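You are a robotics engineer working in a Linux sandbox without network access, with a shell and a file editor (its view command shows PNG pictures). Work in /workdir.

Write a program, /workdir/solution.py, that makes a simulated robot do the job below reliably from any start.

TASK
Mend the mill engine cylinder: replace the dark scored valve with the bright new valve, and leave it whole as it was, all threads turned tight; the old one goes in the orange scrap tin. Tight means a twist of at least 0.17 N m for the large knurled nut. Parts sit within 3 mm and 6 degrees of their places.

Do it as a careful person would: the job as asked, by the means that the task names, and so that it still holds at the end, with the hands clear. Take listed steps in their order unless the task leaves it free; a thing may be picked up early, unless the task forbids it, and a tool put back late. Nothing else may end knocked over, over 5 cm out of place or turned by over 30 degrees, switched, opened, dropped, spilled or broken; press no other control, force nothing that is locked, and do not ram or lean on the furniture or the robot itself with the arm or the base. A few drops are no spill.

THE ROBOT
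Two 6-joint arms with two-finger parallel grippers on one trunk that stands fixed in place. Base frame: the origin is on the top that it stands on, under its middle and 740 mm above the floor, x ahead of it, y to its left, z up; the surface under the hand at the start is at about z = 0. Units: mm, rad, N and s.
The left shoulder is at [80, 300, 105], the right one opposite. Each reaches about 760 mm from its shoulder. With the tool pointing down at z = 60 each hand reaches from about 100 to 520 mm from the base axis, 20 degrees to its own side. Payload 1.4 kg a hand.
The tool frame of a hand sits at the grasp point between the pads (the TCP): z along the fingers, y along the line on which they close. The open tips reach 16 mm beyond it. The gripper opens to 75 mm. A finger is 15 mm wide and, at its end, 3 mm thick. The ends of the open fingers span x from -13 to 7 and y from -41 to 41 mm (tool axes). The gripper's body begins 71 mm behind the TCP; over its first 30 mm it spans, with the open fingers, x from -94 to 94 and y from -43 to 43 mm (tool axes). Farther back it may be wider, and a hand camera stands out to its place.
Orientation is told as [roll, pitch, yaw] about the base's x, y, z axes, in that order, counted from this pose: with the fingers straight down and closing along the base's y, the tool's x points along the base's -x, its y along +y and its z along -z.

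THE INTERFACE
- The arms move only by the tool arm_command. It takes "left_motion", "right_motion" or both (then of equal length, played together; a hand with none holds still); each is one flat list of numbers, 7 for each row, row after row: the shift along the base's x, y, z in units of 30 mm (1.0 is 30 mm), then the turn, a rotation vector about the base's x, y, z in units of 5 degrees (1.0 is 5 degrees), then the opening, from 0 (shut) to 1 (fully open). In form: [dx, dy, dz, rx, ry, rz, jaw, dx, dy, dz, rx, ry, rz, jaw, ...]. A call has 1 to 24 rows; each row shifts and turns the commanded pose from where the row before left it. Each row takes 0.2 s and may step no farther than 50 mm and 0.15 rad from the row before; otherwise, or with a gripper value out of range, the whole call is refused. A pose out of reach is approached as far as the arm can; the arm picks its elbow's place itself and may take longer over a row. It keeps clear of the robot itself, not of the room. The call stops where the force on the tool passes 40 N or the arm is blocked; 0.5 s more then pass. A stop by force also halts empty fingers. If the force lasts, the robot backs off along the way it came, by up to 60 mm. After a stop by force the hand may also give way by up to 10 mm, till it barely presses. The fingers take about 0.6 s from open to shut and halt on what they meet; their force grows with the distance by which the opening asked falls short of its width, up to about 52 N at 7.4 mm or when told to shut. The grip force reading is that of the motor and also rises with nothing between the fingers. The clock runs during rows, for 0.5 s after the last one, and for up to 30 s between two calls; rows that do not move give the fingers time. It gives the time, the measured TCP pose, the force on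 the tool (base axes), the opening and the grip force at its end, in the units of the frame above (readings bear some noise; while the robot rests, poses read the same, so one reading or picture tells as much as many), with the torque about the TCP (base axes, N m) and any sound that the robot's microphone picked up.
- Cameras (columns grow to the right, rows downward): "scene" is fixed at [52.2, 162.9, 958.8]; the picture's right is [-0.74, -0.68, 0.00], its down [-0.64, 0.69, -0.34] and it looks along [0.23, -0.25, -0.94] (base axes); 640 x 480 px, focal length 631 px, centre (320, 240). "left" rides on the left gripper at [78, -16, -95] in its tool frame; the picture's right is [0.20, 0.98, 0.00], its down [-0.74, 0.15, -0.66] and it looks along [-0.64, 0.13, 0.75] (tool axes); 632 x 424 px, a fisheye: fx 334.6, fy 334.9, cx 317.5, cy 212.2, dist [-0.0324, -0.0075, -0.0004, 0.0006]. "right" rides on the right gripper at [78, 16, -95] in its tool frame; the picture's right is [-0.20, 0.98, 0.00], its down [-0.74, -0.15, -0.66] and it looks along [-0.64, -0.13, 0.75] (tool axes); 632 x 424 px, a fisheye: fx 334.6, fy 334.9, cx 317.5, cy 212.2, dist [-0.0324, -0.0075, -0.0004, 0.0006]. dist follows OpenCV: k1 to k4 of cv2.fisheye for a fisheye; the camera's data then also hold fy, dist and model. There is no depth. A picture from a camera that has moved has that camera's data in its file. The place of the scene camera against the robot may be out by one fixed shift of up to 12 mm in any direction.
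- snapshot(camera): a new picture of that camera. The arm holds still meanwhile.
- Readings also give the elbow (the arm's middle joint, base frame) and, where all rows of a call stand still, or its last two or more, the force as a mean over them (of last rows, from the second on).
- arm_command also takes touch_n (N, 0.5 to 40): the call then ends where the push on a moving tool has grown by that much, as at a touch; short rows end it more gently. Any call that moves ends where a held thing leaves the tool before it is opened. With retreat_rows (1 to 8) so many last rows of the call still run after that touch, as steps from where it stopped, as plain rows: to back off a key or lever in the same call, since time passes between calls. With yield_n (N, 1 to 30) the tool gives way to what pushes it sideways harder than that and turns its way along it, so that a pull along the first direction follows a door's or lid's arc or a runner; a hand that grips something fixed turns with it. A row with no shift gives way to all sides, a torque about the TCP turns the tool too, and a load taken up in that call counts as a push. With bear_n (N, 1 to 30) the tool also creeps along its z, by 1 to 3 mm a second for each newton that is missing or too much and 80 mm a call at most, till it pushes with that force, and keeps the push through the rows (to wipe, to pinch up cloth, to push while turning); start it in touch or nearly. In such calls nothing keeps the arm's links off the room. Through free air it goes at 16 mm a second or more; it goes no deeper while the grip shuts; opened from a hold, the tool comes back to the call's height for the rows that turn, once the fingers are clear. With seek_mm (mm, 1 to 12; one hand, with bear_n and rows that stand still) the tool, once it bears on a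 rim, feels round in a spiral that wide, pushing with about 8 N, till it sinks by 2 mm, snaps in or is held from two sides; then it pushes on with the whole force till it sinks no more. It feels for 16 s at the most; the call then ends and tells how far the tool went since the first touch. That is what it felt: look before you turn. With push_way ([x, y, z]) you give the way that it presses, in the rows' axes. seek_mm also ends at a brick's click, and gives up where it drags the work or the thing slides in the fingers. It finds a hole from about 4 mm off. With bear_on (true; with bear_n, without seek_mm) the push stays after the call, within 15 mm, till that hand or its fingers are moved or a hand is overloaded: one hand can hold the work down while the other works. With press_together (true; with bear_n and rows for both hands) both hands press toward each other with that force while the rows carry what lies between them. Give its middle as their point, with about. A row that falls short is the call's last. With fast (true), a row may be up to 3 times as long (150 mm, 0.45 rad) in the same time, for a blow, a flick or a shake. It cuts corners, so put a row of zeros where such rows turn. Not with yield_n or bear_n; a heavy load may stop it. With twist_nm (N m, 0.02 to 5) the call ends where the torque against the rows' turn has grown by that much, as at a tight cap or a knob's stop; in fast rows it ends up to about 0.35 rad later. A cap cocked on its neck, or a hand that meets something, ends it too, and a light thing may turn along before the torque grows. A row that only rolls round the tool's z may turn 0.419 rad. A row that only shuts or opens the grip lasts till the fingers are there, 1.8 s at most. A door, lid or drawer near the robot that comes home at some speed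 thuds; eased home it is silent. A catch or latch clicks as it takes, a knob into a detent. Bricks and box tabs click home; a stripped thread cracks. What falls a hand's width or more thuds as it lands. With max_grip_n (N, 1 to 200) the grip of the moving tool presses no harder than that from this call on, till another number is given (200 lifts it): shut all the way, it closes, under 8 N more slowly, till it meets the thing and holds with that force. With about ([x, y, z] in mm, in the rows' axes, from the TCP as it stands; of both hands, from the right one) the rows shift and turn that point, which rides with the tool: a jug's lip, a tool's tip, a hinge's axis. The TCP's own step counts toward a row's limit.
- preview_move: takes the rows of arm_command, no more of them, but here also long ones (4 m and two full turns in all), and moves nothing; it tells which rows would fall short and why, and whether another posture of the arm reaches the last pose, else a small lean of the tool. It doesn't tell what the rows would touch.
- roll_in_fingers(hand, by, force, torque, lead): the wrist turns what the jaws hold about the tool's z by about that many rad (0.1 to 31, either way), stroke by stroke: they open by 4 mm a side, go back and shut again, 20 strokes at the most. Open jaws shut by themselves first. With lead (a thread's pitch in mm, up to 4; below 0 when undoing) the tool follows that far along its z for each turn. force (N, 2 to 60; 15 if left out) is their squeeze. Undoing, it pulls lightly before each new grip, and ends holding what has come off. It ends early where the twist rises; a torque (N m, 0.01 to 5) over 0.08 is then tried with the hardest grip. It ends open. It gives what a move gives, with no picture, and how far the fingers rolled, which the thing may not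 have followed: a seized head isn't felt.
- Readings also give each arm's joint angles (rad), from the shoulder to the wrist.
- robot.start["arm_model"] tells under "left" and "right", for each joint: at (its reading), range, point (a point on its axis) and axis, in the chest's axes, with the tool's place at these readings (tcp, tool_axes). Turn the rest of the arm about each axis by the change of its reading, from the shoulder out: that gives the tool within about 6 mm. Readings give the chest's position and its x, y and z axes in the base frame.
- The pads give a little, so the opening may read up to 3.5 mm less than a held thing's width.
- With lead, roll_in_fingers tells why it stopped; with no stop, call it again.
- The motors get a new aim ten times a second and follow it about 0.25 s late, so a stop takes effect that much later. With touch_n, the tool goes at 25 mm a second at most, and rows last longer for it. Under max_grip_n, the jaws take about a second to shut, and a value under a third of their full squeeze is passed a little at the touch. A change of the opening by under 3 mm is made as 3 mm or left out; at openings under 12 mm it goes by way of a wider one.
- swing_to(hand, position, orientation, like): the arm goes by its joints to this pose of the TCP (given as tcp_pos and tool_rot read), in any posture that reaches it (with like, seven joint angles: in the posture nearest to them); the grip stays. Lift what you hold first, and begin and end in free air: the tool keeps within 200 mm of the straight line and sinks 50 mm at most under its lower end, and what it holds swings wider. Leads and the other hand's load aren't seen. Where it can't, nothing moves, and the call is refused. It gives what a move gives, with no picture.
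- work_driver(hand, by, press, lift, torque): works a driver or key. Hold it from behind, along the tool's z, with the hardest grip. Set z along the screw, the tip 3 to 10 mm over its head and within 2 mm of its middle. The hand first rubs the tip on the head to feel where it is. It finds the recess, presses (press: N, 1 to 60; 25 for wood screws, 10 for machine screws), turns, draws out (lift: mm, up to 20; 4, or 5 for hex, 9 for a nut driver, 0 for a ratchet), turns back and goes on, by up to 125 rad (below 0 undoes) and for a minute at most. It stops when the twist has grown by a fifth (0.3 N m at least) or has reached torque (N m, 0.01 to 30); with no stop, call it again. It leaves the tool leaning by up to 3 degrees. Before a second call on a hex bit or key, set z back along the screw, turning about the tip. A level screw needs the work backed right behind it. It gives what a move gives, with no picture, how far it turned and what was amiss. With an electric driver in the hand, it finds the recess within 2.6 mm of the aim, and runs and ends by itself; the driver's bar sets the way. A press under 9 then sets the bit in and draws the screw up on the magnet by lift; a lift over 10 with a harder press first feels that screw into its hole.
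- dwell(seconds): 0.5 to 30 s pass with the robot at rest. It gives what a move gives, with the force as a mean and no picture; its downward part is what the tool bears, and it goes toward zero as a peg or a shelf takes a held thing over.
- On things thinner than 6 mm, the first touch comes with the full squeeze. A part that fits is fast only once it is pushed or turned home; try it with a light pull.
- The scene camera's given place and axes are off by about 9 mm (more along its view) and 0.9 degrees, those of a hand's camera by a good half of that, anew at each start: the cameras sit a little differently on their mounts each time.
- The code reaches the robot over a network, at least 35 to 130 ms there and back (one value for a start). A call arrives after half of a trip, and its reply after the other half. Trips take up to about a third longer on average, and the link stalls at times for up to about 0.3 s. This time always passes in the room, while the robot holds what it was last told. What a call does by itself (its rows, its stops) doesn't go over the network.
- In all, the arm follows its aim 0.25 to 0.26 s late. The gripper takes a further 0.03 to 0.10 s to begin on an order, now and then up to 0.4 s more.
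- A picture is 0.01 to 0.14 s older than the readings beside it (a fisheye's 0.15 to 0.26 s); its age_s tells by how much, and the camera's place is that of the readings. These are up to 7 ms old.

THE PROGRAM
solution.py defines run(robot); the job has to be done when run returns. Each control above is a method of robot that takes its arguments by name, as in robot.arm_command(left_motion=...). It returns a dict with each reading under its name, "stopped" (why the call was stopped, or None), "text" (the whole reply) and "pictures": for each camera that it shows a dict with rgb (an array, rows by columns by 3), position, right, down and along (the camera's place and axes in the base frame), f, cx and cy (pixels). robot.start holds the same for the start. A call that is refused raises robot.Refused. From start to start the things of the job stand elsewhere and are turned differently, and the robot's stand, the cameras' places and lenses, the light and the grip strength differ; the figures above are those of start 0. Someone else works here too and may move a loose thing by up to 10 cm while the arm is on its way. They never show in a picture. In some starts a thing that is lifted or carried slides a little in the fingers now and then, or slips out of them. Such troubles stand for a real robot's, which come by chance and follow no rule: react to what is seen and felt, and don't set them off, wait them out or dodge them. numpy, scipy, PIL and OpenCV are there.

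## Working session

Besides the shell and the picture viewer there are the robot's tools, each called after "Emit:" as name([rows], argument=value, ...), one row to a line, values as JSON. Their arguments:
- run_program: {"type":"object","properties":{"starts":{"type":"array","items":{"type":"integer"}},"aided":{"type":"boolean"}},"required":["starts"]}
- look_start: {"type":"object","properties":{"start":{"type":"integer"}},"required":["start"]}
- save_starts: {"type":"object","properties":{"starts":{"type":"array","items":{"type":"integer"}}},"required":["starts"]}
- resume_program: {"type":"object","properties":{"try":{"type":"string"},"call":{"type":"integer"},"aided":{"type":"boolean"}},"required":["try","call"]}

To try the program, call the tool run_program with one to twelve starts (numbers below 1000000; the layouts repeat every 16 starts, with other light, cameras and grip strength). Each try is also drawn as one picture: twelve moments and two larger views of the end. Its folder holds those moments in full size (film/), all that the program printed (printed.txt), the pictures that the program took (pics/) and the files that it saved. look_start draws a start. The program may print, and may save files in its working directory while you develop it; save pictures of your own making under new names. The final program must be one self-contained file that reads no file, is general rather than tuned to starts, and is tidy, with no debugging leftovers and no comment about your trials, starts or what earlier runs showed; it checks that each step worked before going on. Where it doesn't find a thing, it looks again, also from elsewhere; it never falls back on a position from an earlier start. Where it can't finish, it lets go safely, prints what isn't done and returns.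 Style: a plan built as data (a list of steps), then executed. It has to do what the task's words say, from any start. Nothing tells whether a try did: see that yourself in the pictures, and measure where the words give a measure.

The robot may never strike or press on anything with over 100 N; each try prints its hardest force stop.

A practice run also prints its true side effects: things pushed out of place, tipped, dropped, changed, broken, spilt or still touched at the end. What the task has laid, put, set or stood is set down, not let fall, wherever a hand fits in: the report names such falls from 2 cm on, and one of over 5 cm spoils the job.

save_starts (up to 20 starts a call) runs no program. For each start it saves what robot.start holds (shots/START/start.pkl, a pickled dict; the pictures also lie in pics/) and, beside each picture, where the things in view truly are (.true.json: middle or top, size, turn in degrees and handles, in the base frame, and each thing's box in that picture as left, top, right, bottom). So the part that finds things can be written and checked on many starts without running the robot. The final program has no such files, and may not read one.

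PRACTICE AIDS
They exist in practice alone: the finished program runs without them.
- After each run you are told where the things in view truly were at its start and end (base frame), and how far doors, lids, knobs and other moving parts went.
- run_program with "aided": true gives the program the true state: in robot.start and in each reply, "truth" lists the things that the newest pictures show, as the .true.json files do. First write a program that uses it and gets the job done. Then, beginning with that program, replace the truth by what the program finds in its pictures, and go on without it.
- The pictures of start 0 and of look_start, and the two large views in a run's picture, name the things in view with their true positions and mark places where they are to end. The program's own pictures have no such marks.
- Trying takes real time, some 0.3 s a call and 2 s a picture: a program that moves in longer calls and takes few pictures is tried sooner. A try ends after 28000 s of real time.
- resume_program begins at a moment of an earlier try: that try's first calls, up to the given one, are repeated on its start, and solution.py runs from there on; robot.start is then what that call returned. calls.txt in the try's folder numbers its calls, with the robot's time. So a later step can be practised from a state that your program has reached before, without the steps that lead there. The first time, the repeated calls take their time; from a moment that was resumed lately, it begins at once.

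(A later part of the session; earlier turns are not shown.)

Emit:
run_program(starts=[31250,41110,52008,77773,88800,12337,23461,34567,45673,56795,67903,78915])

```text
start 31250: the program ran to its end; ended at 842 s after 693 calls; force stops 0; side effects: none; picture: runs/045_start31250/film.png
truly, at the start (base frame, mm): bright new valve middle [234.0, -60.0, 21.0], turned -56.0 degrees; blue valve chest middle [290.0, 75.0, 92.0], turned -90.0 degrees; bright chest plate middle [290.0, 75.0, 107.0], turned -90.0 degrees; large knurled nut middle [290.0, 104.0, 118.0], turned -90.0 degrees; large knurled nut middle [290.0, 46.0, 118.0], turned -90.0 degrees; orange scrap tin top [365.0, -125.0, 16.0], turned -90.0 degrees; orange scrap tin middle [365.0, -125.0, 23.0], turned -90.0 degrees; valve repair board middle [345.0, 75.0, 6.0], turned -90.0 degrees; blue mill cylinder middle [290.0, 75.0, 68.0], turned -90.0 degrees; yellow duster middle [329.0, 556.0, 13.0], its own corners [[216.0, 480.0, 1.0], [433.0, 486.0, 1.0], [429.0, 641.0, 1.0], [228.0, 640.0, 1.0]], 40% lying open; valve leaflet middle [609.0, 77.0, 133.0], turned -90.0 degrees
truly, at the end (base frame, mm): blue valve chest middle [290.0, 76.0, 92.0], turned -90.0 degrees; bright chest plate middle [290.0, 76.0, 107.0], turned -90.0 degrees; large knurled nut middle [290.0, 104.0, 118.0], turned -116.0 degrees; large knurled nut middle [290.0, 46.0, 118.0], turned -121.0 degrees; dark scored valve middle [364.0, -127.0, 25.0], turned -55.0 degrees; orange scrap tin top [365.0, -125.0, 16.0], turned -90.0 degrees; blue mill cylinder middle [290.0, 75.0, 68.0], turned -90.0 degrees; orange scrap tin middle [365.0, -125.0, 23.0], turned -90.0 degrees; valve repair board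 middle [345.0, 75.0, 6.0], turned -90.0 degrees; yellow duster middle [329.0, 556.0, 13.0], its own corners [[216.0, 480.0, 1.0], [433.0, 486.0, 1.0], [429.0, 641.0, 1.0], [228.0, 640.0, 1.0]], 40% lying open
The cylinder is mended.

start 41110: the program ran to its end; ended at 1005 s after 821 calls; force stops 0; side effects: none; picture: runs/045_start41110/film.png
truly, at the start (base frame, mm): bright new valve middle [239.0, -67.0, 21.0], turned 142.0 degrees; blue valve chest middle [290.0, 75.0, 92.0], turned -90.0 degrees; bright chest plate middle [290.0, 75.0, 107.0], turned -90.0 degrees; large knurled nut middle [290.0, 104.0, 118.0], turned -90.0 degrees; large knurled nut middle [290.0, 46.0, 118.0], turned -90.0 degrees; orange scrap tin top [365.0, -125.0, 16.0], turned -90.0 degrees; orange scrap tin middle [365.0, -125.0, 23.0], turned -90.0 degrees; valve repair board middle [345.0, 75.0, 6.0], turned -90.0 degrees; blue mill cylinder middle [290.0, 75.0, 68.0], turned -90.0 degrees; yellow duster middle [329.0, 556.0, 13.0], its own corners [[216.0, 480.0, 1.0], [433.0, 486.0, 1.0], [429.0, 641.0, 1.0], [228.0, 640.0, 1.0]], 40% lying open; valve leaflet middle [612.0, 23.0, 133.0], turned -88.0 degrees
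truly, at the end (base frame, mm): blue valve chest middle [290.0, 76.0, 92.0], turned -90.0 degrees; bright chest plate middle [290.0, 76.0, 107.0], turned -90.0 degrees; large knurled nut middle [290.0, 104.0, 118.0], turned -120.0 degrees; large knurled nut middle [290.0, 46.0, 118.0], turned -91.0 degrees; dark scored valve middle [367.0, -128.0, 25.0], turned -56.0 degrees; orange scrap tin top [365.0, -125.0, 16.0], turned -90.0 degrees; orange scrap tin middle [365.0, -125.0, 23.0], turned -90.0 degrees; blue mill cylinder middle [290.0, 75.0, 68.0], turned -90.0 degrees; valve repair board middle [345.0, 75.0, 6.0], turned -90.0 degrees
put_back: the new valve slipped out of the fingers
put_back: the chest slipped out of the fingers
The cylinder is mended.

start 52008: the program ran to its end; ended at 934 s after 826 calls; force stops 0; side effects: none; picture: runs/045_start52008/film.png
truly, at the start (base frame, mm): bright new valve middle [192.0, -10.0, 9.0], turned 102.0 degrees; blue valve chest middle [290.0, 75.0, 92.0], turned -90.0 degrees; bright chest plate middle [290.0, 75.0, 107.0], turned -90.0 degrees; large knurled nut middle [290.0, 104.0, 118.0], turned -90.0 degrees; large knurled nut middle [290.0, 46.0, 118.0], turned -90.0 degrees; orange scrap tin top [365.0, -125.0, 16.0], turned -90.0 degrees; orange scrap tin middle [365.0, -125.0, 23.0], turned -90.0 degrees; valve repair board middle [345.0, 75.0, 6.0], turned -90.0 degrees; blue mill cylinder middle [290.0, 75.0, 68.0], turned -90.0 degrees; yellow duster middle [329.0, 556.0, 13.0], its own corners [[216.0, 480.0, 1.0], [433.0, 486.0, 1.0], [429.0, 641.0, 1.0], [228.0, 640.0, 1.0]], 40% lying open; valve leaflet middle [624.0, 67.0, 133.0], turned -92.0 degrees
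truly, at the end (base frame, mm): blue valve chest middle [290.0, 76.0, 92.0], turned -90.0 degrees; bright chest plate middle [290.0, 75.0, 107.0], turned -90.0 degrees; large knurled nut middle [290.0, 46.0, 118.0], turned -120.0 degrees; dark scored valve middle [366.0, -129.0, 25.0], turned -54.0 degrees; orange scrap tin top [365.0, -125.0, 16.0], turned -90.0 degrees; blue mill cylinder middle [290.0, 75.0, 68.0], turned -90.0 degrees; orange scrap tin middle [365.0, -125.0, 23.0], turned -90.0 degrees; yellow duster middle [329.0, 556.0, 13.0], its own corners [[216.0, 480.0, 1.0], [433.0, 486.0, 1.0], [429.0, 641.0, 1.0], [228.0, 640.0, 1.0]], 40% lying open; valve repair board middle [345.0, 75.0, 6.0], turned -90.0 degrees
put_back: the new valve slipped out of the fingers
The cylinder is mended.

start 77773: the program ran to its end; ended at 857 s after 727 calls; force stops 0; side effects: none; picture: runs/045_start77773/film.png
truly, at the start (base frame, mm): bright new valve middle [293.0, -31.0, 21.0], turned 78.0 degrees; blue valve chest middle [290.0, 75.0, 92.0], turned -90.0 degrees; bright chest plate middle [290.0, 75.0, 107.0], turned -90.0 degrees; large knurled nut middle [290.0, 104.0, 118.0], turned -90.0 degrees; large knurled nut middle [290.0, 46.0, 118.0], turned -90.0 degrees; orange scrap tin top [365.0, -125.0, 16.0], turned -90.0 degrees; orange scrap tin middle [365.0, -125.0, 23.0], turned -90.0 degrees; valve repair board middle [345.0, 75.0, 6.0], turned -90.0 degrees; blue mill cylinder middle [290.0, 75.0, 68.0], turned -90.0 degrees; yellow duster middle [329.0, 556.0, 13.0], its own corners [[216.0, 480.0, 1.0], [433.0, 486.0, 1.0], [429.0, 641.0, 1.0], [228.0, 640.0, 1.0]], 40% lying open; valve leaflet middle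 [621.0, 96.0, 133.0], turned -91.0 degrees
truly, at the end (base frame, mm): blue valve chest middle [290.0, 76.0, 92.0], turned -90.0 degrees; bright chest plate middle [290.0, 76.0, 107.0], turned -90.0 degrees; large knurled nut middle [290.0, 104.0, 118.0], turned -115.0 degrees; dark scored valve middle [367.0, -127.0, 25.0], turned -54.0 degrees; orange scrap tin top [365.0, -125.0, 16.0], turned -90.0 degrees; blue mill cylinder middle [290.0, 75.0, 68.0], turned -90.0 degrees; orange scrap tin middle [365.0, -125.0, 23.0], turned -90.0 degrees; valve repair board middle [345.0, 75.0, 6.0], turned -90.0 degrees; yellow duster middle [329.0, 556.0, 13.0], its own corners [[216.0, 480.0, 1.0], [433.0, 486.0, 1.0], [429.0, 641.0, 1.0], [228.0, 640.0, 1.0]], 40% lying open
The cylinder is mended.

start 88800: the program ran to its end; ended at 1040 s after 844 calls; force stops 0; side effects: none; picture: runs/045_start88800/film.png
truly, at the start (base frame, mm): bright new valve middle [236.0, -209.0, 21.0], turned 66.0 degrees; blue valve chest middle [240.0, 25.0, 92.0], turned -90.0 degrees; bright chest plate middle [240.0, 25.0, 107.0], turned -90.0 degrees; large knurled nut middle [240.0, 54.0, 118.0], turned -90.0 degrees; large knurled nut middle [240.0, -4.0, 118.0], turned -90.0 degrees; orange scrap tin top [315.0, -175.0, 16.0], turned -90.0 degrees; orange scrap tin middle [315.0, -175.0, 23.0], turned -90.0 degrees; yellow duster middle [279.0, 506.0, 13.0], its own corners [[166.0, 430.0, 1.0], [383.0, 436.0, 1.0], [379.0, 591.0, 1.0], [178.0, 590.0, 1.0]], 40% lying open; valve leaflet middle [565.0, 66.0, 133.0], turned -85.0 degrees; valve repair board middle [295.0, 25.0, 6.0], turned -90.0 degrees; blue mill cylinder middle [240.0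, 25.0, 68.0], turned -90.0 degrees
truly, at the end (base frame, mm): blue valve chest middle [241.0, 26.0, 92.0], turned -90.0 degrees; bright chest plate middle [240.0, 25.0, 107.0], turned -90.0 degrees; large knurled nut middle [240.0, 55.0, 118.0], turned -111.0 degrees; large knurled nut middle [240.0, -3.0, 118.0], turned -118.0 degrees; dark scored valve middle [316.0, -175.0, 25.0], turned -61.0 degrees; orange scrap tin top [315.0, -175.0, 16.0], turned -90.0 degrees; orange scrap tin middle [315.0, -175.0, 23.0], turned -90.0 degrees; blue mill cylinder middle [240.0, 26.0, 68.0], turned -90.0 degrees; valve repair board middle [295.0, 25.0, 6.0], turned -90.0 degrees
The cylinder is mended.

start 12337: the program ran to its end; ended at 867 s after 728 calls; force stops 0; side effects: none; picture: runs/045_start12337/film.png
truly, at the start (base frame, mm): bright new valve middle [191.0, -72.0, 21.0], turned -36.0 degrees; blue valve chest middle [240.0, 125.0, 92.0], turned -90.0 degrees; bright chest plate middle [240.0, 125.0, 107.0], turned -90.0 degrees; large knurled nut middle [240.0, 154.0, 118.0], turned -90.0 degrees; large knurled nut middle [240.0, 96.0, 118.0], turned -90.0 degrees; orange scrap tin top [315.0, -75.0, 16.0], turned -90.0 degrees; valve repair board middle [295.0, 125.0, 6.0], turned -90.0 degrees; valve leaflet middle [556.0, 118.0, 133.0], turned -88.0 degrees; blue mill cylinder middle [240.0, 125.0, 68.0], turned -90.0 degrees; orange scrap tin middle [315.0, -75.0, 23.0], turned -90.0 degrees; yellow duster middle [279.0, 606.0, 13.0], its own corners [[166.0, 530.0, 1.0], [383.0, 536.0, 1.0], [379.0, 691.0, 1.0], [178.0, 690.0, 1.0]], 40% lying open
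truly, at the end (base frame, mm): blue valve chest middle [240.0, 126.0, 92.0], turned -90.0 degrees; bright chest plate middle [240.0, 126.0, 107.0], turned -90.0 degrees; large knurled nut middle [240.0, 154.0, 118.0], turned -114.0 degrees; large knurled nut middle [240.0, 96.0, 118.0], turned -115.0 degrees; dark scored valve middle [316.0, -76.0, 25.0], turned -56.0 degrees; orange scrap tin top [315.0, -75.0, 16.0], turned -90.0 degrees; blue mill cylinder middle [240.0, 125.0, 68.0], turned -90.0 degrees; valve repair board middle [295.0, 125.0, 6.0], turned -90.0 degrees; orange scrap tin middle [315.0, -75.0, 23.0], turned -90.0 degrees
The cylinder is mended.

start 23461: the program ran to its end; ended at 1047 s after 840 calls; force stops 0; side effects: none; picture: runs/045_start23461/film.png
truly, at the start (base frame, mm): bright new valve middle [197.0, -118.0, 11.0], turned 110.0 degrees; blue valve chest middle [290.0, 75.0, 92.0], turned -90.0 degrees; bright chest plate middle [290.0, 75.0, 107.0], turned -90.0 degrees; large knurled nut middle [290.0, 104.0, 118.0], turned -90.0 degrees; large knurled nut middle [290.0, 46.0, 118.0], turned -90.0 degrees; orange scrap tin top [365.0, -125.0, 16.0], turned -90.0 degrees; orange scrap tin middle [365.0, -125.0, 23.0], turned -90.0 degrees; valve repair board middle [345.0, 75.0, 6.0], turned -90.0 degrees; blue mill cylinder middle [290.0, 75.0, 68.0], turned -90.0 degrees; yellow duster middle [329.0, 556.0, 13.0], its own corners [[216.0, 480.0, 1.0], [433.0, 486.0, 1.0], [429.0, 641.0, 1.0], [228.0, 640.0, 1.0]], 40% lying open; valve leaflet middle [613.0, 42.0, 133.0], turned -94.0 degrees
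truly, at the end (base frame, mm): blue valve chest middle [290.0, 76.0, 92.0], turned -91.0 degrees; bright chest plate middle [290.0, 76.0, 107.0], turned -90.0 degrees; large knurled nut middle [290.0, 46.0, 118.0], turned -118.0 degrees; dark scored valve middle [367.0, -126.0, 25.0], turned -53.0 degrees; orange scrap tin top [365.0, -125.0, 16.0], turned -90.0 degrees; blue mill cylinder middle [290.0, 75.0, 68.0], turned -90.0 degrees; orange scrap tin middle [365.0, -125.0, 23.0], turned -90.0 degrees; valve repair board middle [345.0, 75.0, 6.0], turned -90.0 degrees
put_back: the chest slipped out of the fingers
put_back: the chest slipped out of the fingers
The cylinder is mended.

start 34567: the program ran to its end; ended at 978 s after 833 calls; force stops 0; side effects: none; picture: runs/045_start34567/film.png
truly, at the start (base frame, mm): bright new valve middle [181.0, -44.0, 9.0], turned 11.0 degrees; blue valve chest middle [290.0, 75.0, 92.0], turned -90.0 degrees; bright chest plate middle [290.0, 75.0, 107.0], turned -90.0 degrees; large knurled nut middle [290.0, 104.0, 118.0], turned -90.0 degrees; large knurled nut middle [290.0, 46.0, 118.0], turned -90.0 degrees; orange scrap tin top [365.0, -125.0, 16.0], turned -90.0 degrees; orange scrap tin middle [365.0, -125.0, 23.0], turned -90.0 degrees; valve repair board middle [345.0, 75.0, 6.0], turned -90.0 degrees; blue mill cylinder middle [290.0, 75.0, 68.0], turned -90.0 degrees; yellow duster middle [329.0, 556.0, 13.0], its own corners [[216.0, 480.0, 1.0], [433.0, 486.0, 1.0], [429.0, 641.0, 1.0], [228.0, 640.0, 1.0]], 40% lying open; valve leaflet middle [615.0, 51.0, 133.0], turned -86.0 degrees
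truly, at the end (base frame, mm): blue valve chest middle [290.0, 76.0, 92.0], turned -90.0 degrees; bright chest plate middle [290.0, 76.0, 107.0], turned -90.0 degrees; large knurled nut middle [290.0, 104.0, 118.0], turned -119.0 degrees; dark scored valve middle [365.0, -128.0, 25.0], turned -53.0 degrees; orange scrap tin top [365.0, -125.0, 16.0], turned -90.0 degrees; blue mill cylinder middle [290.0, 75.0, 68.0], turned -90.0 degrees; orange scrap tin middle [365.0, -125.0, 23.0], turned -90.0 degrees; valve repair board middle [345.0, 75.0, 6.0], turned -90.0 degrees; yellow duster middle [329.0, 556.0, 13.0], its own corners [[216.0, 480.0, 1.0], [433.0, 486.0, 1.0], [429.0, 641.0, 1.0], [228.0, 640.0, 1.0]], 40% lying open
The cylinder is mended.

start 45673: the program ran to its end; ended at 1002 s after 831 calls; force stops 0; side effects: none; picture: runs/045_start45673/film.png
truly, at the start (base frame, mm): bright new valve middle [208.0, -19.0, 15.0], turned -138.0 degrees; blue valve chest middle [290.0, 75.0, 92.0], turned -90.0 degrees; bright chest plate middle [290.0, 75.0, 107.0], turned -90.0 degrees; large knurled nut middle [290.0, 104.0, 118.0], turned -90.0 degrees; large knurled nut middle [290.0, 46.0, 118.0], turned -90.0 degrees; orange scrap tin top [357.0, -78.0, 16.0], turned 170.0 degrees; orange scrap tin middle [357.0, -78.0, 23.0], turned 170.0 degrees; valve repair board middle [345.0, 75.0, 6.0], turned -90.0 degrees; blue mill cylinder middle [290.0, 75.0, 68.0], turned -90.0 degrees; yellow duster middle [329.0, 556.0, 13.0], its own corners [[216.0, 480.0, 1.0], [433.0, 486.0, 1.0], [429.0, 641.0, 1.0], [228.0, 640.0, 1.0]], 40% lying open; valve leaflet middle [617.0, 80.0, 133.0], turned -91.0 degrees
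truly, at the end (base frame, mm): blue valve chest middle [290.0, 76.0, 92.0], turned -91.0 degrees; bright chest plate middle [290.0, 76.0, 107.0], turned -90.0 degrees; large knurled nut middle [290.0, 104.0, 118.0], turned -114.0 degrees; large knurled nut middle [290.0, 46.0, 118.0], turned -87.0 degrees; dark scored valve middle [358.0, -81.0, 25.0], turned -52.0 degrees; orange scrap tin top [357.0, -78.0, 16.0], turned 170.0 degrees; blue mill cylinder middle [290.0, 75.0, 68.0], turned -90.0 degrees; orange scrap tin middle [357.0, -78.0, 23.0], turned 170.0 degrees; valve repair board middle [345.0, 75.0, 6.0], turned -90.0 degrees
take_off: the plate slipped out of the fingers
The cylinder is mended.

start 56795: the program ran to its end; ended at 1236 s after 1076 calls; force stops 0; side effects: none; picture: runs/045_start56795/film.png
truly, at the start (base frame, mm): bright new valve middle [130.0, -130.0, 21.0], turned -99.0 degrees; blue valve chest middle [190.0, 25.0, 92.0], turned -90.0 degrees; bright chest plate middle [190.0, 25.0, 107.0], turned -90.0 degrees; large knurled nut middle [190.0, 54.0, 118.0], turned -90.0 degrees; large knurled nut middle [190.0, -4.0, 118.0], turned -90.0 degrees; orange scrap tin top [265.0, -175.0, 16.0], turned -90.0 degrees; orange scrap tin middle [265.0, -175.0, 23.0], turned -90.0 degrees; valve leaflet middle [512.0, 64.0, 133.0], turned -87.0 degrees; yellow duster middle [229.0, 506.0, 13.0], its own corners [[116.0, 430.0, 1.0], [333.0, 436.0, 1.0], [329.0, 591.0, 1.0], [128.0, 590.0, 1.0]], 40% lying open; valve repair board middle [245.0, 25.0, 6.0], turned -90.0 degrees; blue mill cylinder middle [190.0, 25.0, 68.0], turned -90.0 degrees
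truly, at the end (base frame, mm): blue valve chest middle [191.0, 26.0, 92.0], turned -90.0 degrees; bright chest plate middle [191.0, 26.0, 107.0], turned -90.0 degrees; large knurled nut middle [190.0, -4.0, 118.0], turned -115.0 degrees; large knurled nut middle [190.0, 54.0, 118.0], turned -98.0 degrees; dark scored valve middle [268.0, -176.0, 25.0], turned -66.0 degrees; orange scrap tin top [265.0, -175.0, 16.0], turned -90.0 degrees; orange scrap tin middle [265.0, -175.0, 23.0], turned -90.0 degrees; yellow duster middle [229.0, 506.0, 13.0], its own corners [[116.0, 430.0, 1.0], [333.0, 436.0, 1.0], [329.0, 591.0, 1.0], [128.0, 590.0, 1.0]], 40% lying open; blue mill cylinder middle [190.0, 25.0, 68.0], turned -90.0 degrees; valve leaflet middle [512.0, 64.0, 133.0], turned -87.0 degrees; valve repair board middle [245.0, 25.0, 6.0], turned -90.0 degrees
put_back: the new valve slipped out of the fingers
screw_on: the rear nut is not where it should be
screw_on: the front nut is not where it should be
The cylinder is mended.

start 67903: the program ran to its end; ended at 921 s after 774 calls; force stops 0; side effects: none; picture: runs/045_start67903/film.png
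truly, at the start (base frame, mm): bright new valve middle [129.0, 16.0, 9.0], turned -61.0 degrees; blue valve chest middle [240.0, 175.0, 92.0], turned -90.0 degrees; bright chest plate middle [240.0, 175.0, 107.0], turned -90.0 degrees; large knurled nut middle [240.0, 204.0, 118.0], turned -90.0 degrees; large knurled nut middle [240.0, 146.0, 118.0], turned -90.0 degrees; orange scrap tin top [315.0, -25.0, 16.0], turned -90.0 degrees; valve leaflet middle [554.0, 300.0, 133.0], turned -88.0 degrees; valve repair board middle [295.0, 175.0, 6.0], turned -90.0 degrees; blue mill cylinder middle [240.0, 175.0, 68.0], turned -90.0 degrees; orange scrap tin middle [315.0, -25.0, 23.0], turned -90.0 degrees; yellow duster middle [279.0, 656.0, 13.0], its own corners [[166.0, 580.0, 1.0], [383.0, 586.0, 1.0], [379.0, 741.0, 1.0], [178.0, 740.0, 1.0]], 40% lying open
truly, at the end (base frame, mm): blue valve chest middle [240.0, 176.0, 92.0], turned -91.0 degrees; bright chest plate middle [240.0, 176.0, 107.0], turned -91.0 degrees; large knurled nut middle [240.0, 205.0, 118.0], turned -88.0 degrees; large knurled nut middle [240.0, 147.0, 118.0], turned -121.0 degrees; dark scored valve middle [316.0, -26.0, 25.0], turned -51.0 degrees; orange scrap tin top [315.0, -25.0, 16.0], turned -90.0 degrees; blue mill cylinder middle [240.0, 176.0, 68.0], turned -90.0 degrees; valve repair board middle [295.0, 175.0, 6.0], turned -90.0 degrees; valve leaflet middle [554.0, 300.0, 133.0], turned -88.0 degrees
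The cylinder is mended.

start 78915: the program ran to its end; ended at 929 s after 816 calls; force stops 0; side effects: none; picture: runs/045_start78915/film.png
truly, at the start (base frame, mm): bright new valve middle [204.0, 56.0, 9.0], turned -177.0 degrees; blue valve chest middle [290.0, 75.0, 92.0], turned -90.0 degrees; bright chest plate middle [290.0, 75.0, 107.0], turned -90.0 degrees; large knurled nut middle [290.0, 104.0, 118.0], turned -90.0 degrees; large knurled nut middle [290.0, 46.0, 118.0], turned -90.0 degrees; orange scrap tin top [365.0, -125.0, 16.0], turned -90.0 degrees; orange scrap tin middle [365.0, -125.0, 23.0], turned -90.0 degrees; valve repair board middle [345.0, 75.0, 6.0], turned -90.0 degrees; blue mill cylinder middle [290.0, 75.0, 68.0], turned -90.0 degrees; yellow duster middle [329.0, 556.0, 13.0], its own corners [[216.0, 480.0, 1.0], [433.0, 486.0, 1.0], [429.0, 641.0, 1.0], [228.0, 640.0, 1.0]], 40% lying open; valve leaflet middle [619.0, 103.0, 133.0], turned -89.0 degrees
truly, at the end (base frame, mm): blue valve chest middle [290.0, 75.0, 92.0], turned -90.0 degrees; bright chest plate middle [290.0, 76.0, 107.0], turned -90.0 degrees; large knurled nut middle [290.0, 104.0, 118.0], turned -113.0 degrees; large knurled nut middle [290.0, 46.0, 118.0], turned -117.0 degrees; dark scored valve middle [366.0, -129.0, 25.0], turned -51.0 degrees; orange scrap tin top [365.0, -125.0, 16.0], turned -90.0 degrees; orange scrap tin middle [365.0, -125.0, 23.0], turned -90.0 degrees; blue mill cylinder middle [290.0, 75.0, 68.0], turned -90.0 degrees; yellow duster middle [329.0, 556.0, 13.0], its own corners [[216.0, 480.0, 1.0], [433.0, 486.0, 1.0], [429.0, 641.0, 1.0], [228.0, 640.0, 1.0]], 40% lying open; valve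 repair board middle [345.0, 75.0, 6.0], turned -90.0 degrees
The cylinder is mended.
```

```bash
cd /workdir; python dev/endpics.py 045; python dev/valvepics.py 045; md5sum solution.py dev/old/final_040.py; head -20 solution.py; grep -n "#" solution.py | grep -v "^[0-9]*:# -----" 
```

```text
12337 ['364_left.json', '407_left.json', '445_left.json', '627_left.json']
23461 ['407_left.json', '500_left.json', '549_left.json']
31250 ['357_left.json', '400_left.json', '463_left.json']
34567 ['435_left.json', '481_left.json', '536_left.json']
41110 ['391_left.json', '455_left.json', '518_left.json']
45673 ['429_left.json', '478_left.json', '517_left.json']
52008 ['414_left.json', '462_left.json', '502_left.json', '706_left.json']
56795 ['576_left.json', '629_left.json', '670_left.json']
67903 ['373_left.json', '415_left.json', '456_left.json']
77773 ['359_left.json', '401_left.json', '452_left.json']
78915 ['408_left.json', '429_left.json', '472_left.json', '512_left.json']
88800 ['454_left.json', '507_left.json', '562_left.json']
b5794e66a372b9bd2b250c5426cec53b  solution.py
b5794e66a372b9bd2b250c5426cec53b  dev/old/final_040.py
"""Mends the mill engine cylinder: strips it, swaps the scored valve for the new one and builds it up again.

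The motors' readings are too rough for the work, so every close move is steered by the hand's camera: the edges of the
known shapes are laid on its pictures. PLAN, at the end of the file, lists the steps. Units: mm, rad, N and N m.
"""
import collections
import functools
import itertools

import cv2
import numpy as np
from scipy.spatial import ConvexHull
from scipy.spatial.transform import Rotation

# ---------------------------------------------------------------- geometry

DOWN = np.diag([-1.0, 1.0, -1.0])
UP = np.array([0.0, 0.0, 1.0])
DEG = np.pi / 180
CORNERS = np.array(list(itertools.product((-1, 0, 1), repeat=3)))
609:# Places are told in the cylinder's frame: its origin is on the table under the valve, x points to the piston rod.
```

View /tmp/end.png

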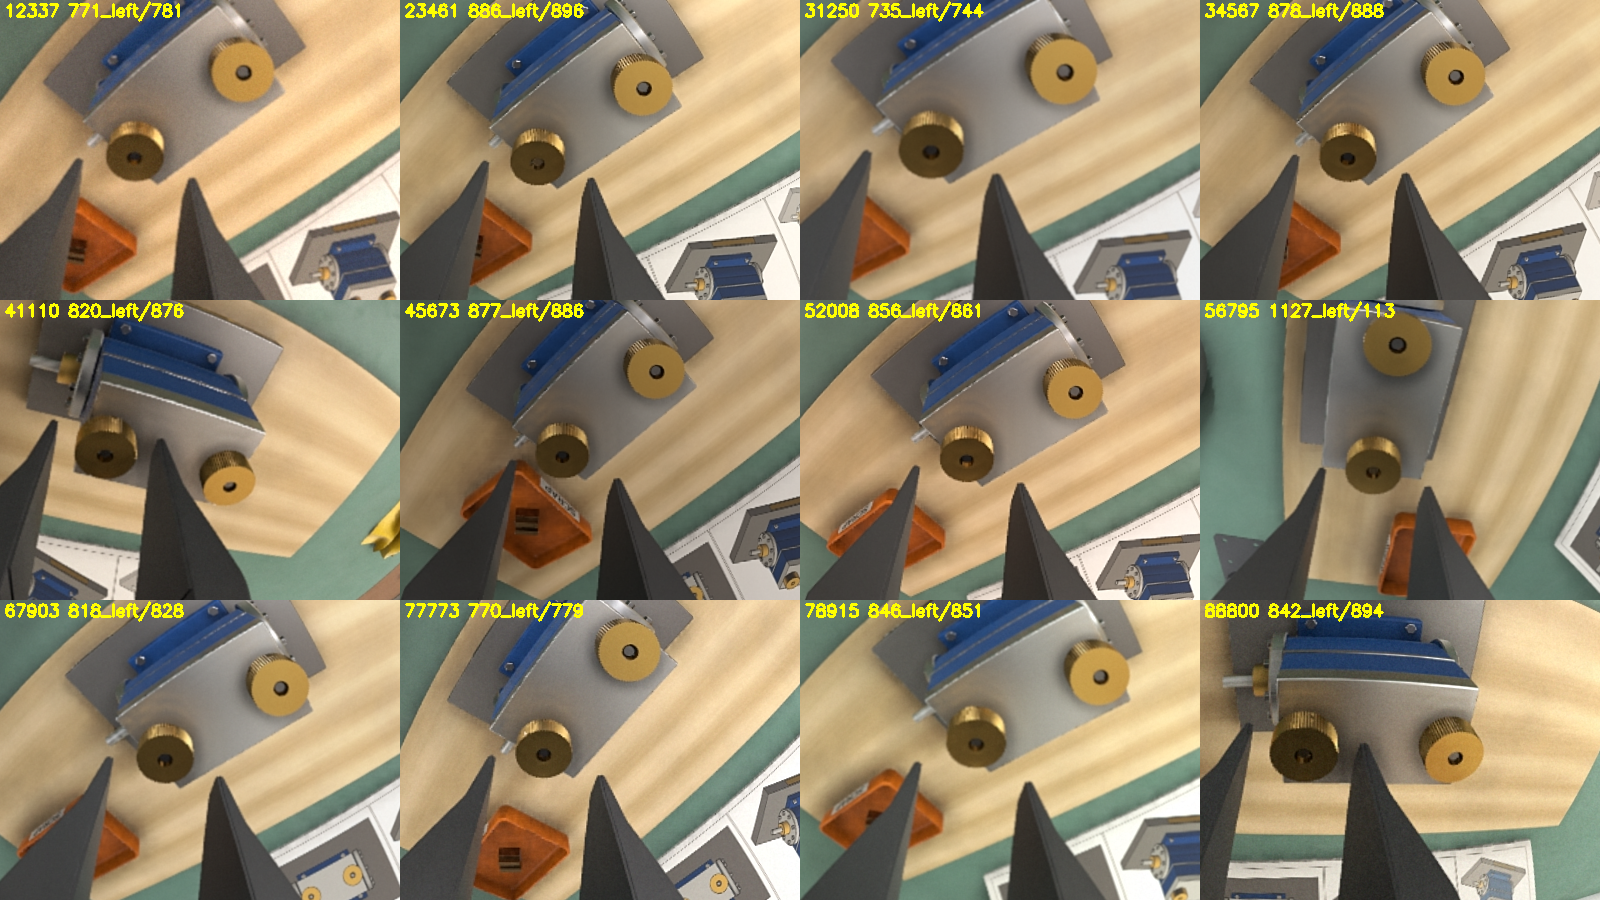

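View /tmp/valve.png

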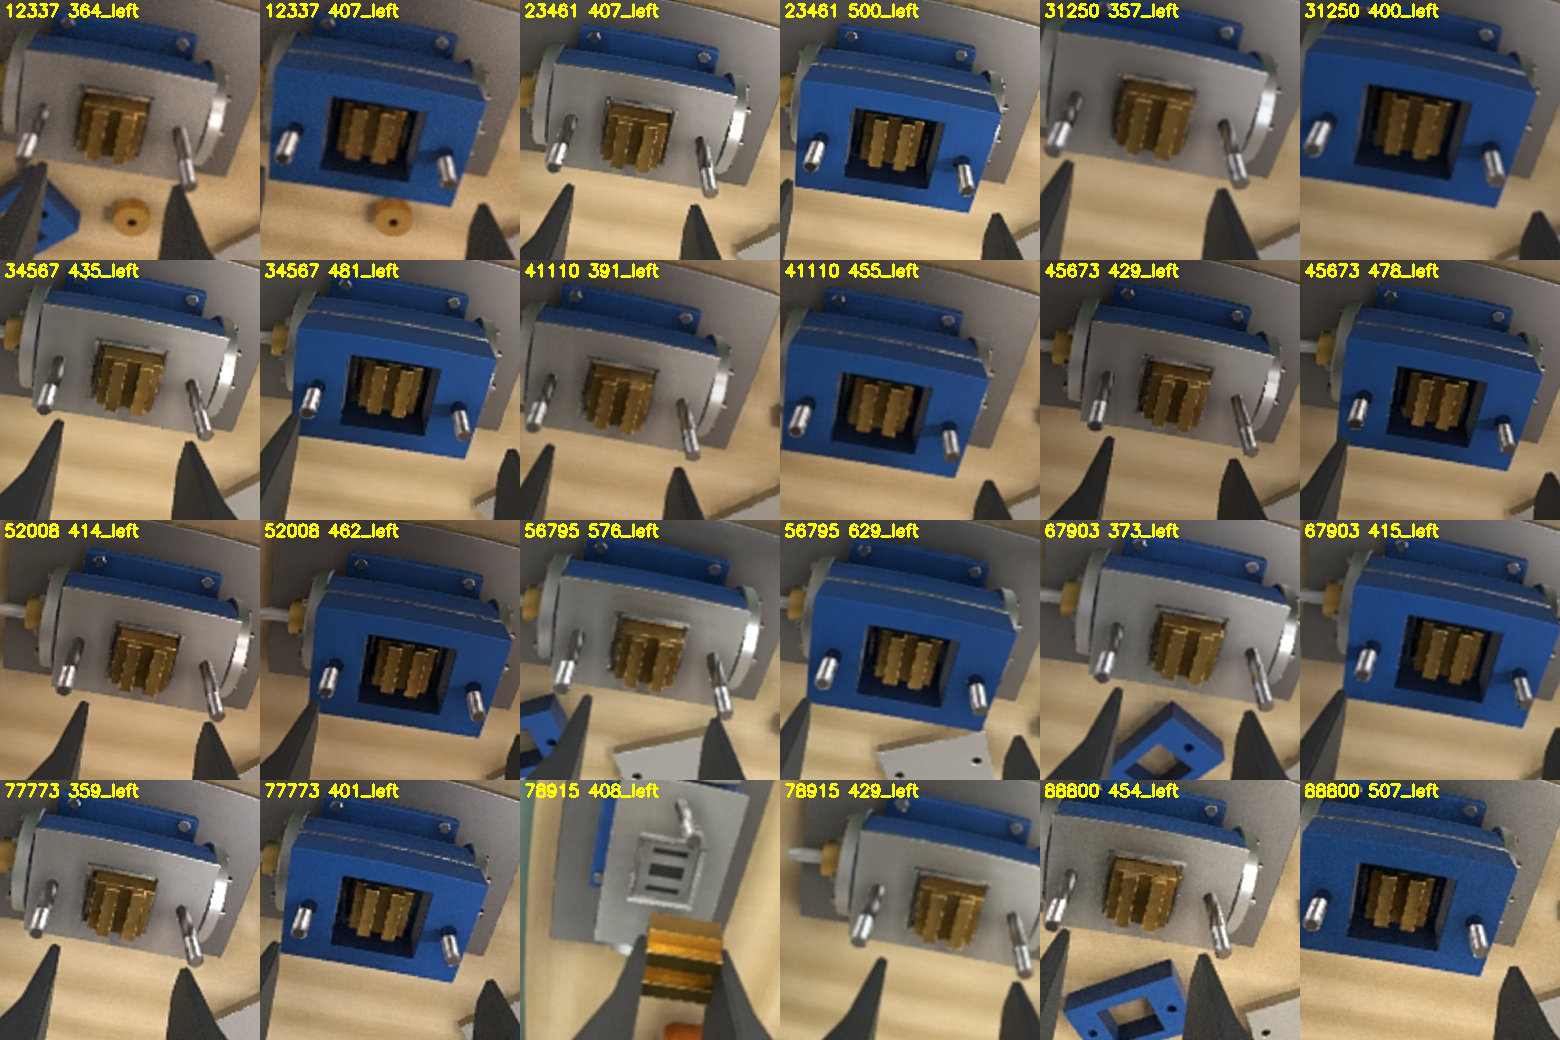

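```bash
cd /workdir; cat dev/sheet.py; ls runs/045_start56795/pics/*.png | xargs -n1 basename | sed 's/.png//' | sort -n | awk -F_ '$1>300 && $1<960' | tr '\n' ' '
```

```text
"""sheet.py RUN a b [cols] : contact sheet of the pictures a..b of a run -> /tmp/a.png"""
import glob,os,cv2,numpy as np,sys
d=glob.glob('/workdir/runs/'+sys.argv[1]+'*')[0];a,b=int(sys.argv[2]),int(sys.argv[3]);C=int(sys.argv[4]) if len(sys.argv)>4 else 4
fs=sorted(glob.glob(d+'/pics/*.png'),key=lambda f:int(os.path.basename(f).split('_')[0]))
sel=[f for f in fs if a<=int(os.path.basename(f).split('_')[0])<=b]
print(len(sel),[os.path.basename(f)[:-4] for f in sel])
N=C*C+C;step=max(1,len(sel)/N);sel=[sel[int(i*step)] for i in range(min(N,len(sel)))];W=1500//C
T=[]
for f in sel:
    t=cv2.resize(cv2.imread(f),(W,W*2//3),interpolation=cv2.INTER_AREA);cv2.putText(t,os.path.basename(f)[:-4],(4,14),0,0.5,(0,255,255),2);T.append(t)
while len(T)%C:T.append(T[0]*0)
cv2.imwrite('/tmp/a.png',np.vstack([np.hstack(T[i:i+C]) for i in range(0,len(T),C)]))
302_left 311_left 315_left 317_left 320_left 322_left 325_left 334_left 336_left 342_left 346_left 349_left 354_left 356_left 360_left 363_left 370_left 374_left 382_left 384_left 388_left 390_left 393_left 400_left 402_left 406_left 408_left 411_left 416_left 418_left 420_left 424_left 430_left 432_left 438_left 444_left 446_left 450_left 459_left 461_left 469_left 476_left 478_left 483_left 490_left 492_left 499_left 507_left 509_left 514_left 519_left 521_left 528_left 532_left 535_left 537_left 549_left 551_left 556_left 559_left 561_left 565_left 570_left 574_left 576_left 580_left 582_left 584_left 587_left 592_left 596_left 598_left 600_left 609_left 620_left 627_left 629_left 632_left 634_left 637_left 639_left 642_left 645_left 647_left 650_left 658_left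 662_left 668_left 670_left 673_left 675_left 679_left 681_left 684_left 686_left 688_left 690_left 693_left 695_left 698_left 707_left 710_left 712_left 717_left 725_left 727_left 734_left 743_left 748_left 754_left 762_left 770_left 777_left 781_left 787_left 793_left 798_left 806_left 812_left 819_left 826_left 835_left 839_left 887_left 891_left 895_left 897_left 900_left 902_left 905_left 909_left 911_left 921_left 923_left 927_left 929_left 933_left 938_left 941_left 951_left 953_left 956_left 958_left 
```

```bash
cd /workdir; python - <<'E'
import cv2,numpy as np
d='runs/045_start56795/pics/'
T=[]
for n in (325,334,336,342,346,354,356,363,370,374,382,384,673,675,679,681,891,895,897,900):
    t=cv2.resize(cv2.imread(d+'%d_left.png'%n),(390,262),interpolation=cv2.INTER_AREA);cv2.putText(t,str(n),(4,14),0,0.5,(0,255,255),2);T.append(t)
cv2.imwrite('/tmp/a.png',np.vstack([np.hstack(T[i:i+4]) for i in range(0,20,4)]))
E
```

```text
(no output)
```

View /tmp/a.png

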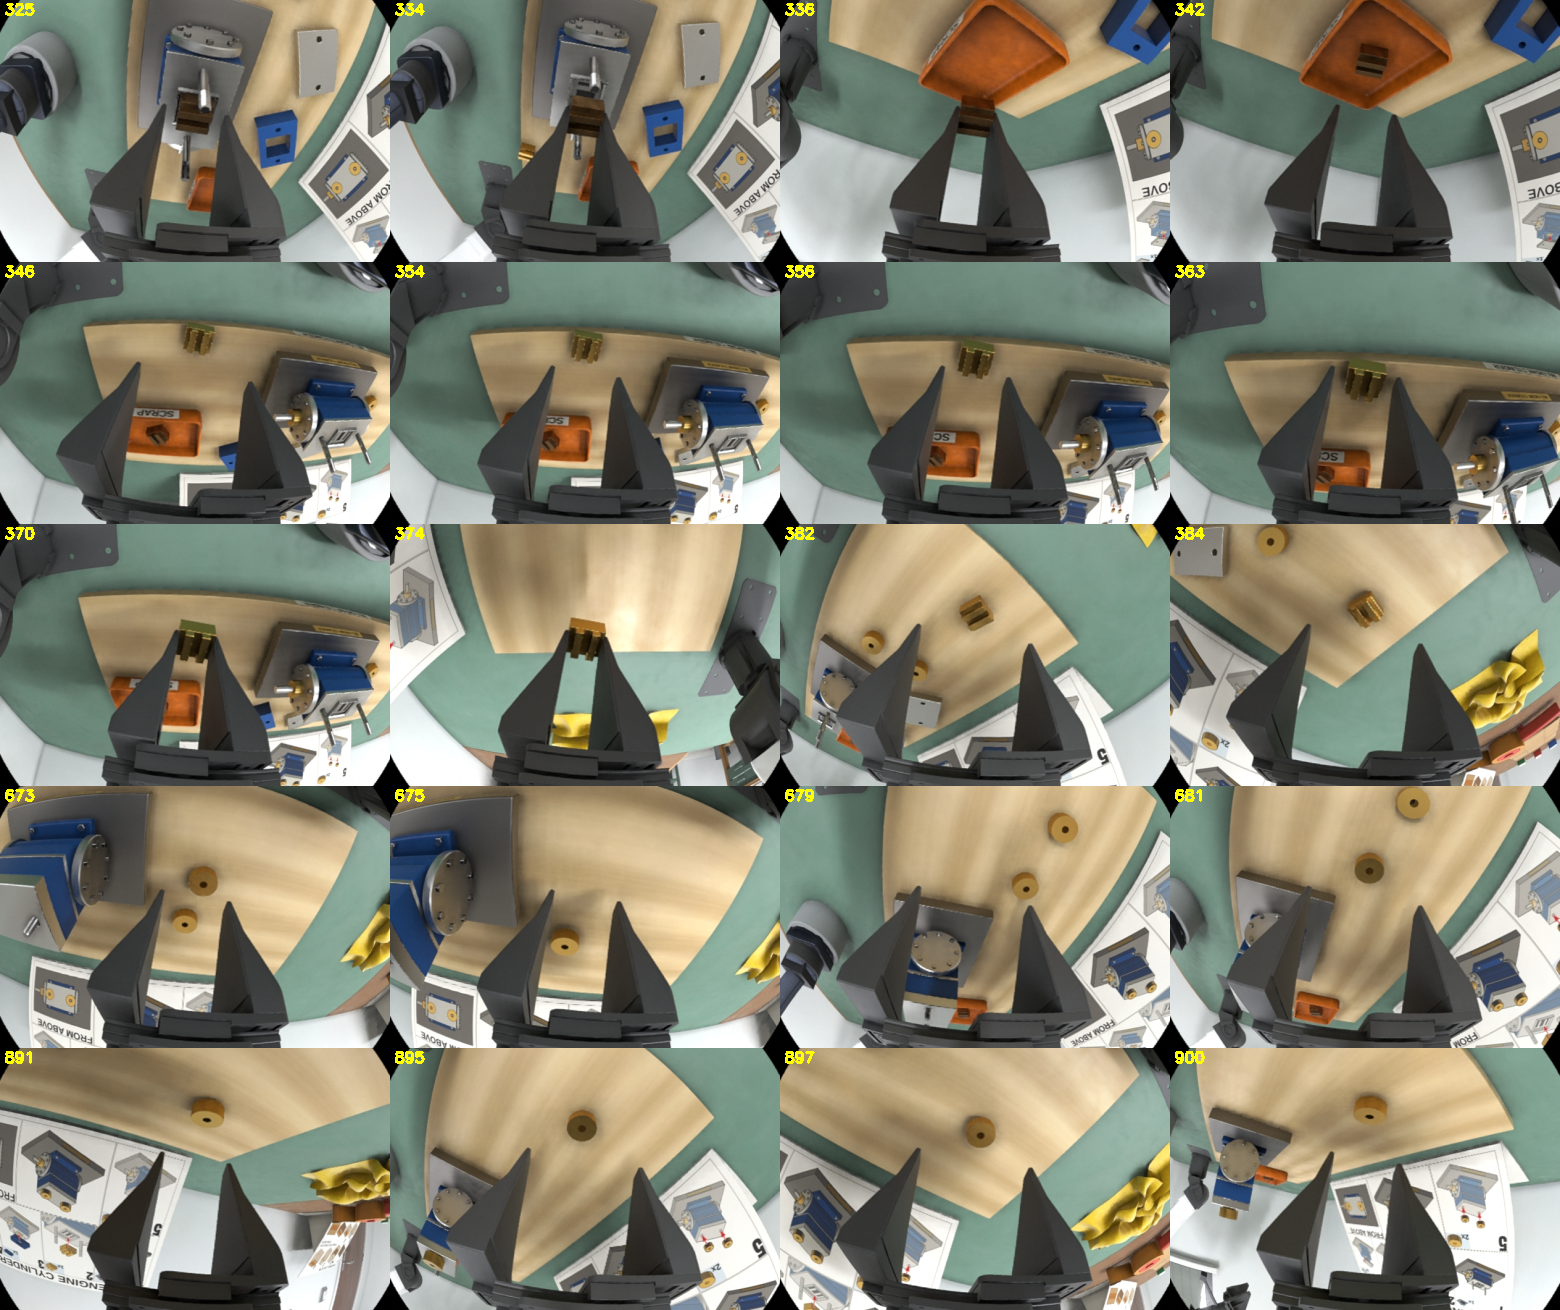

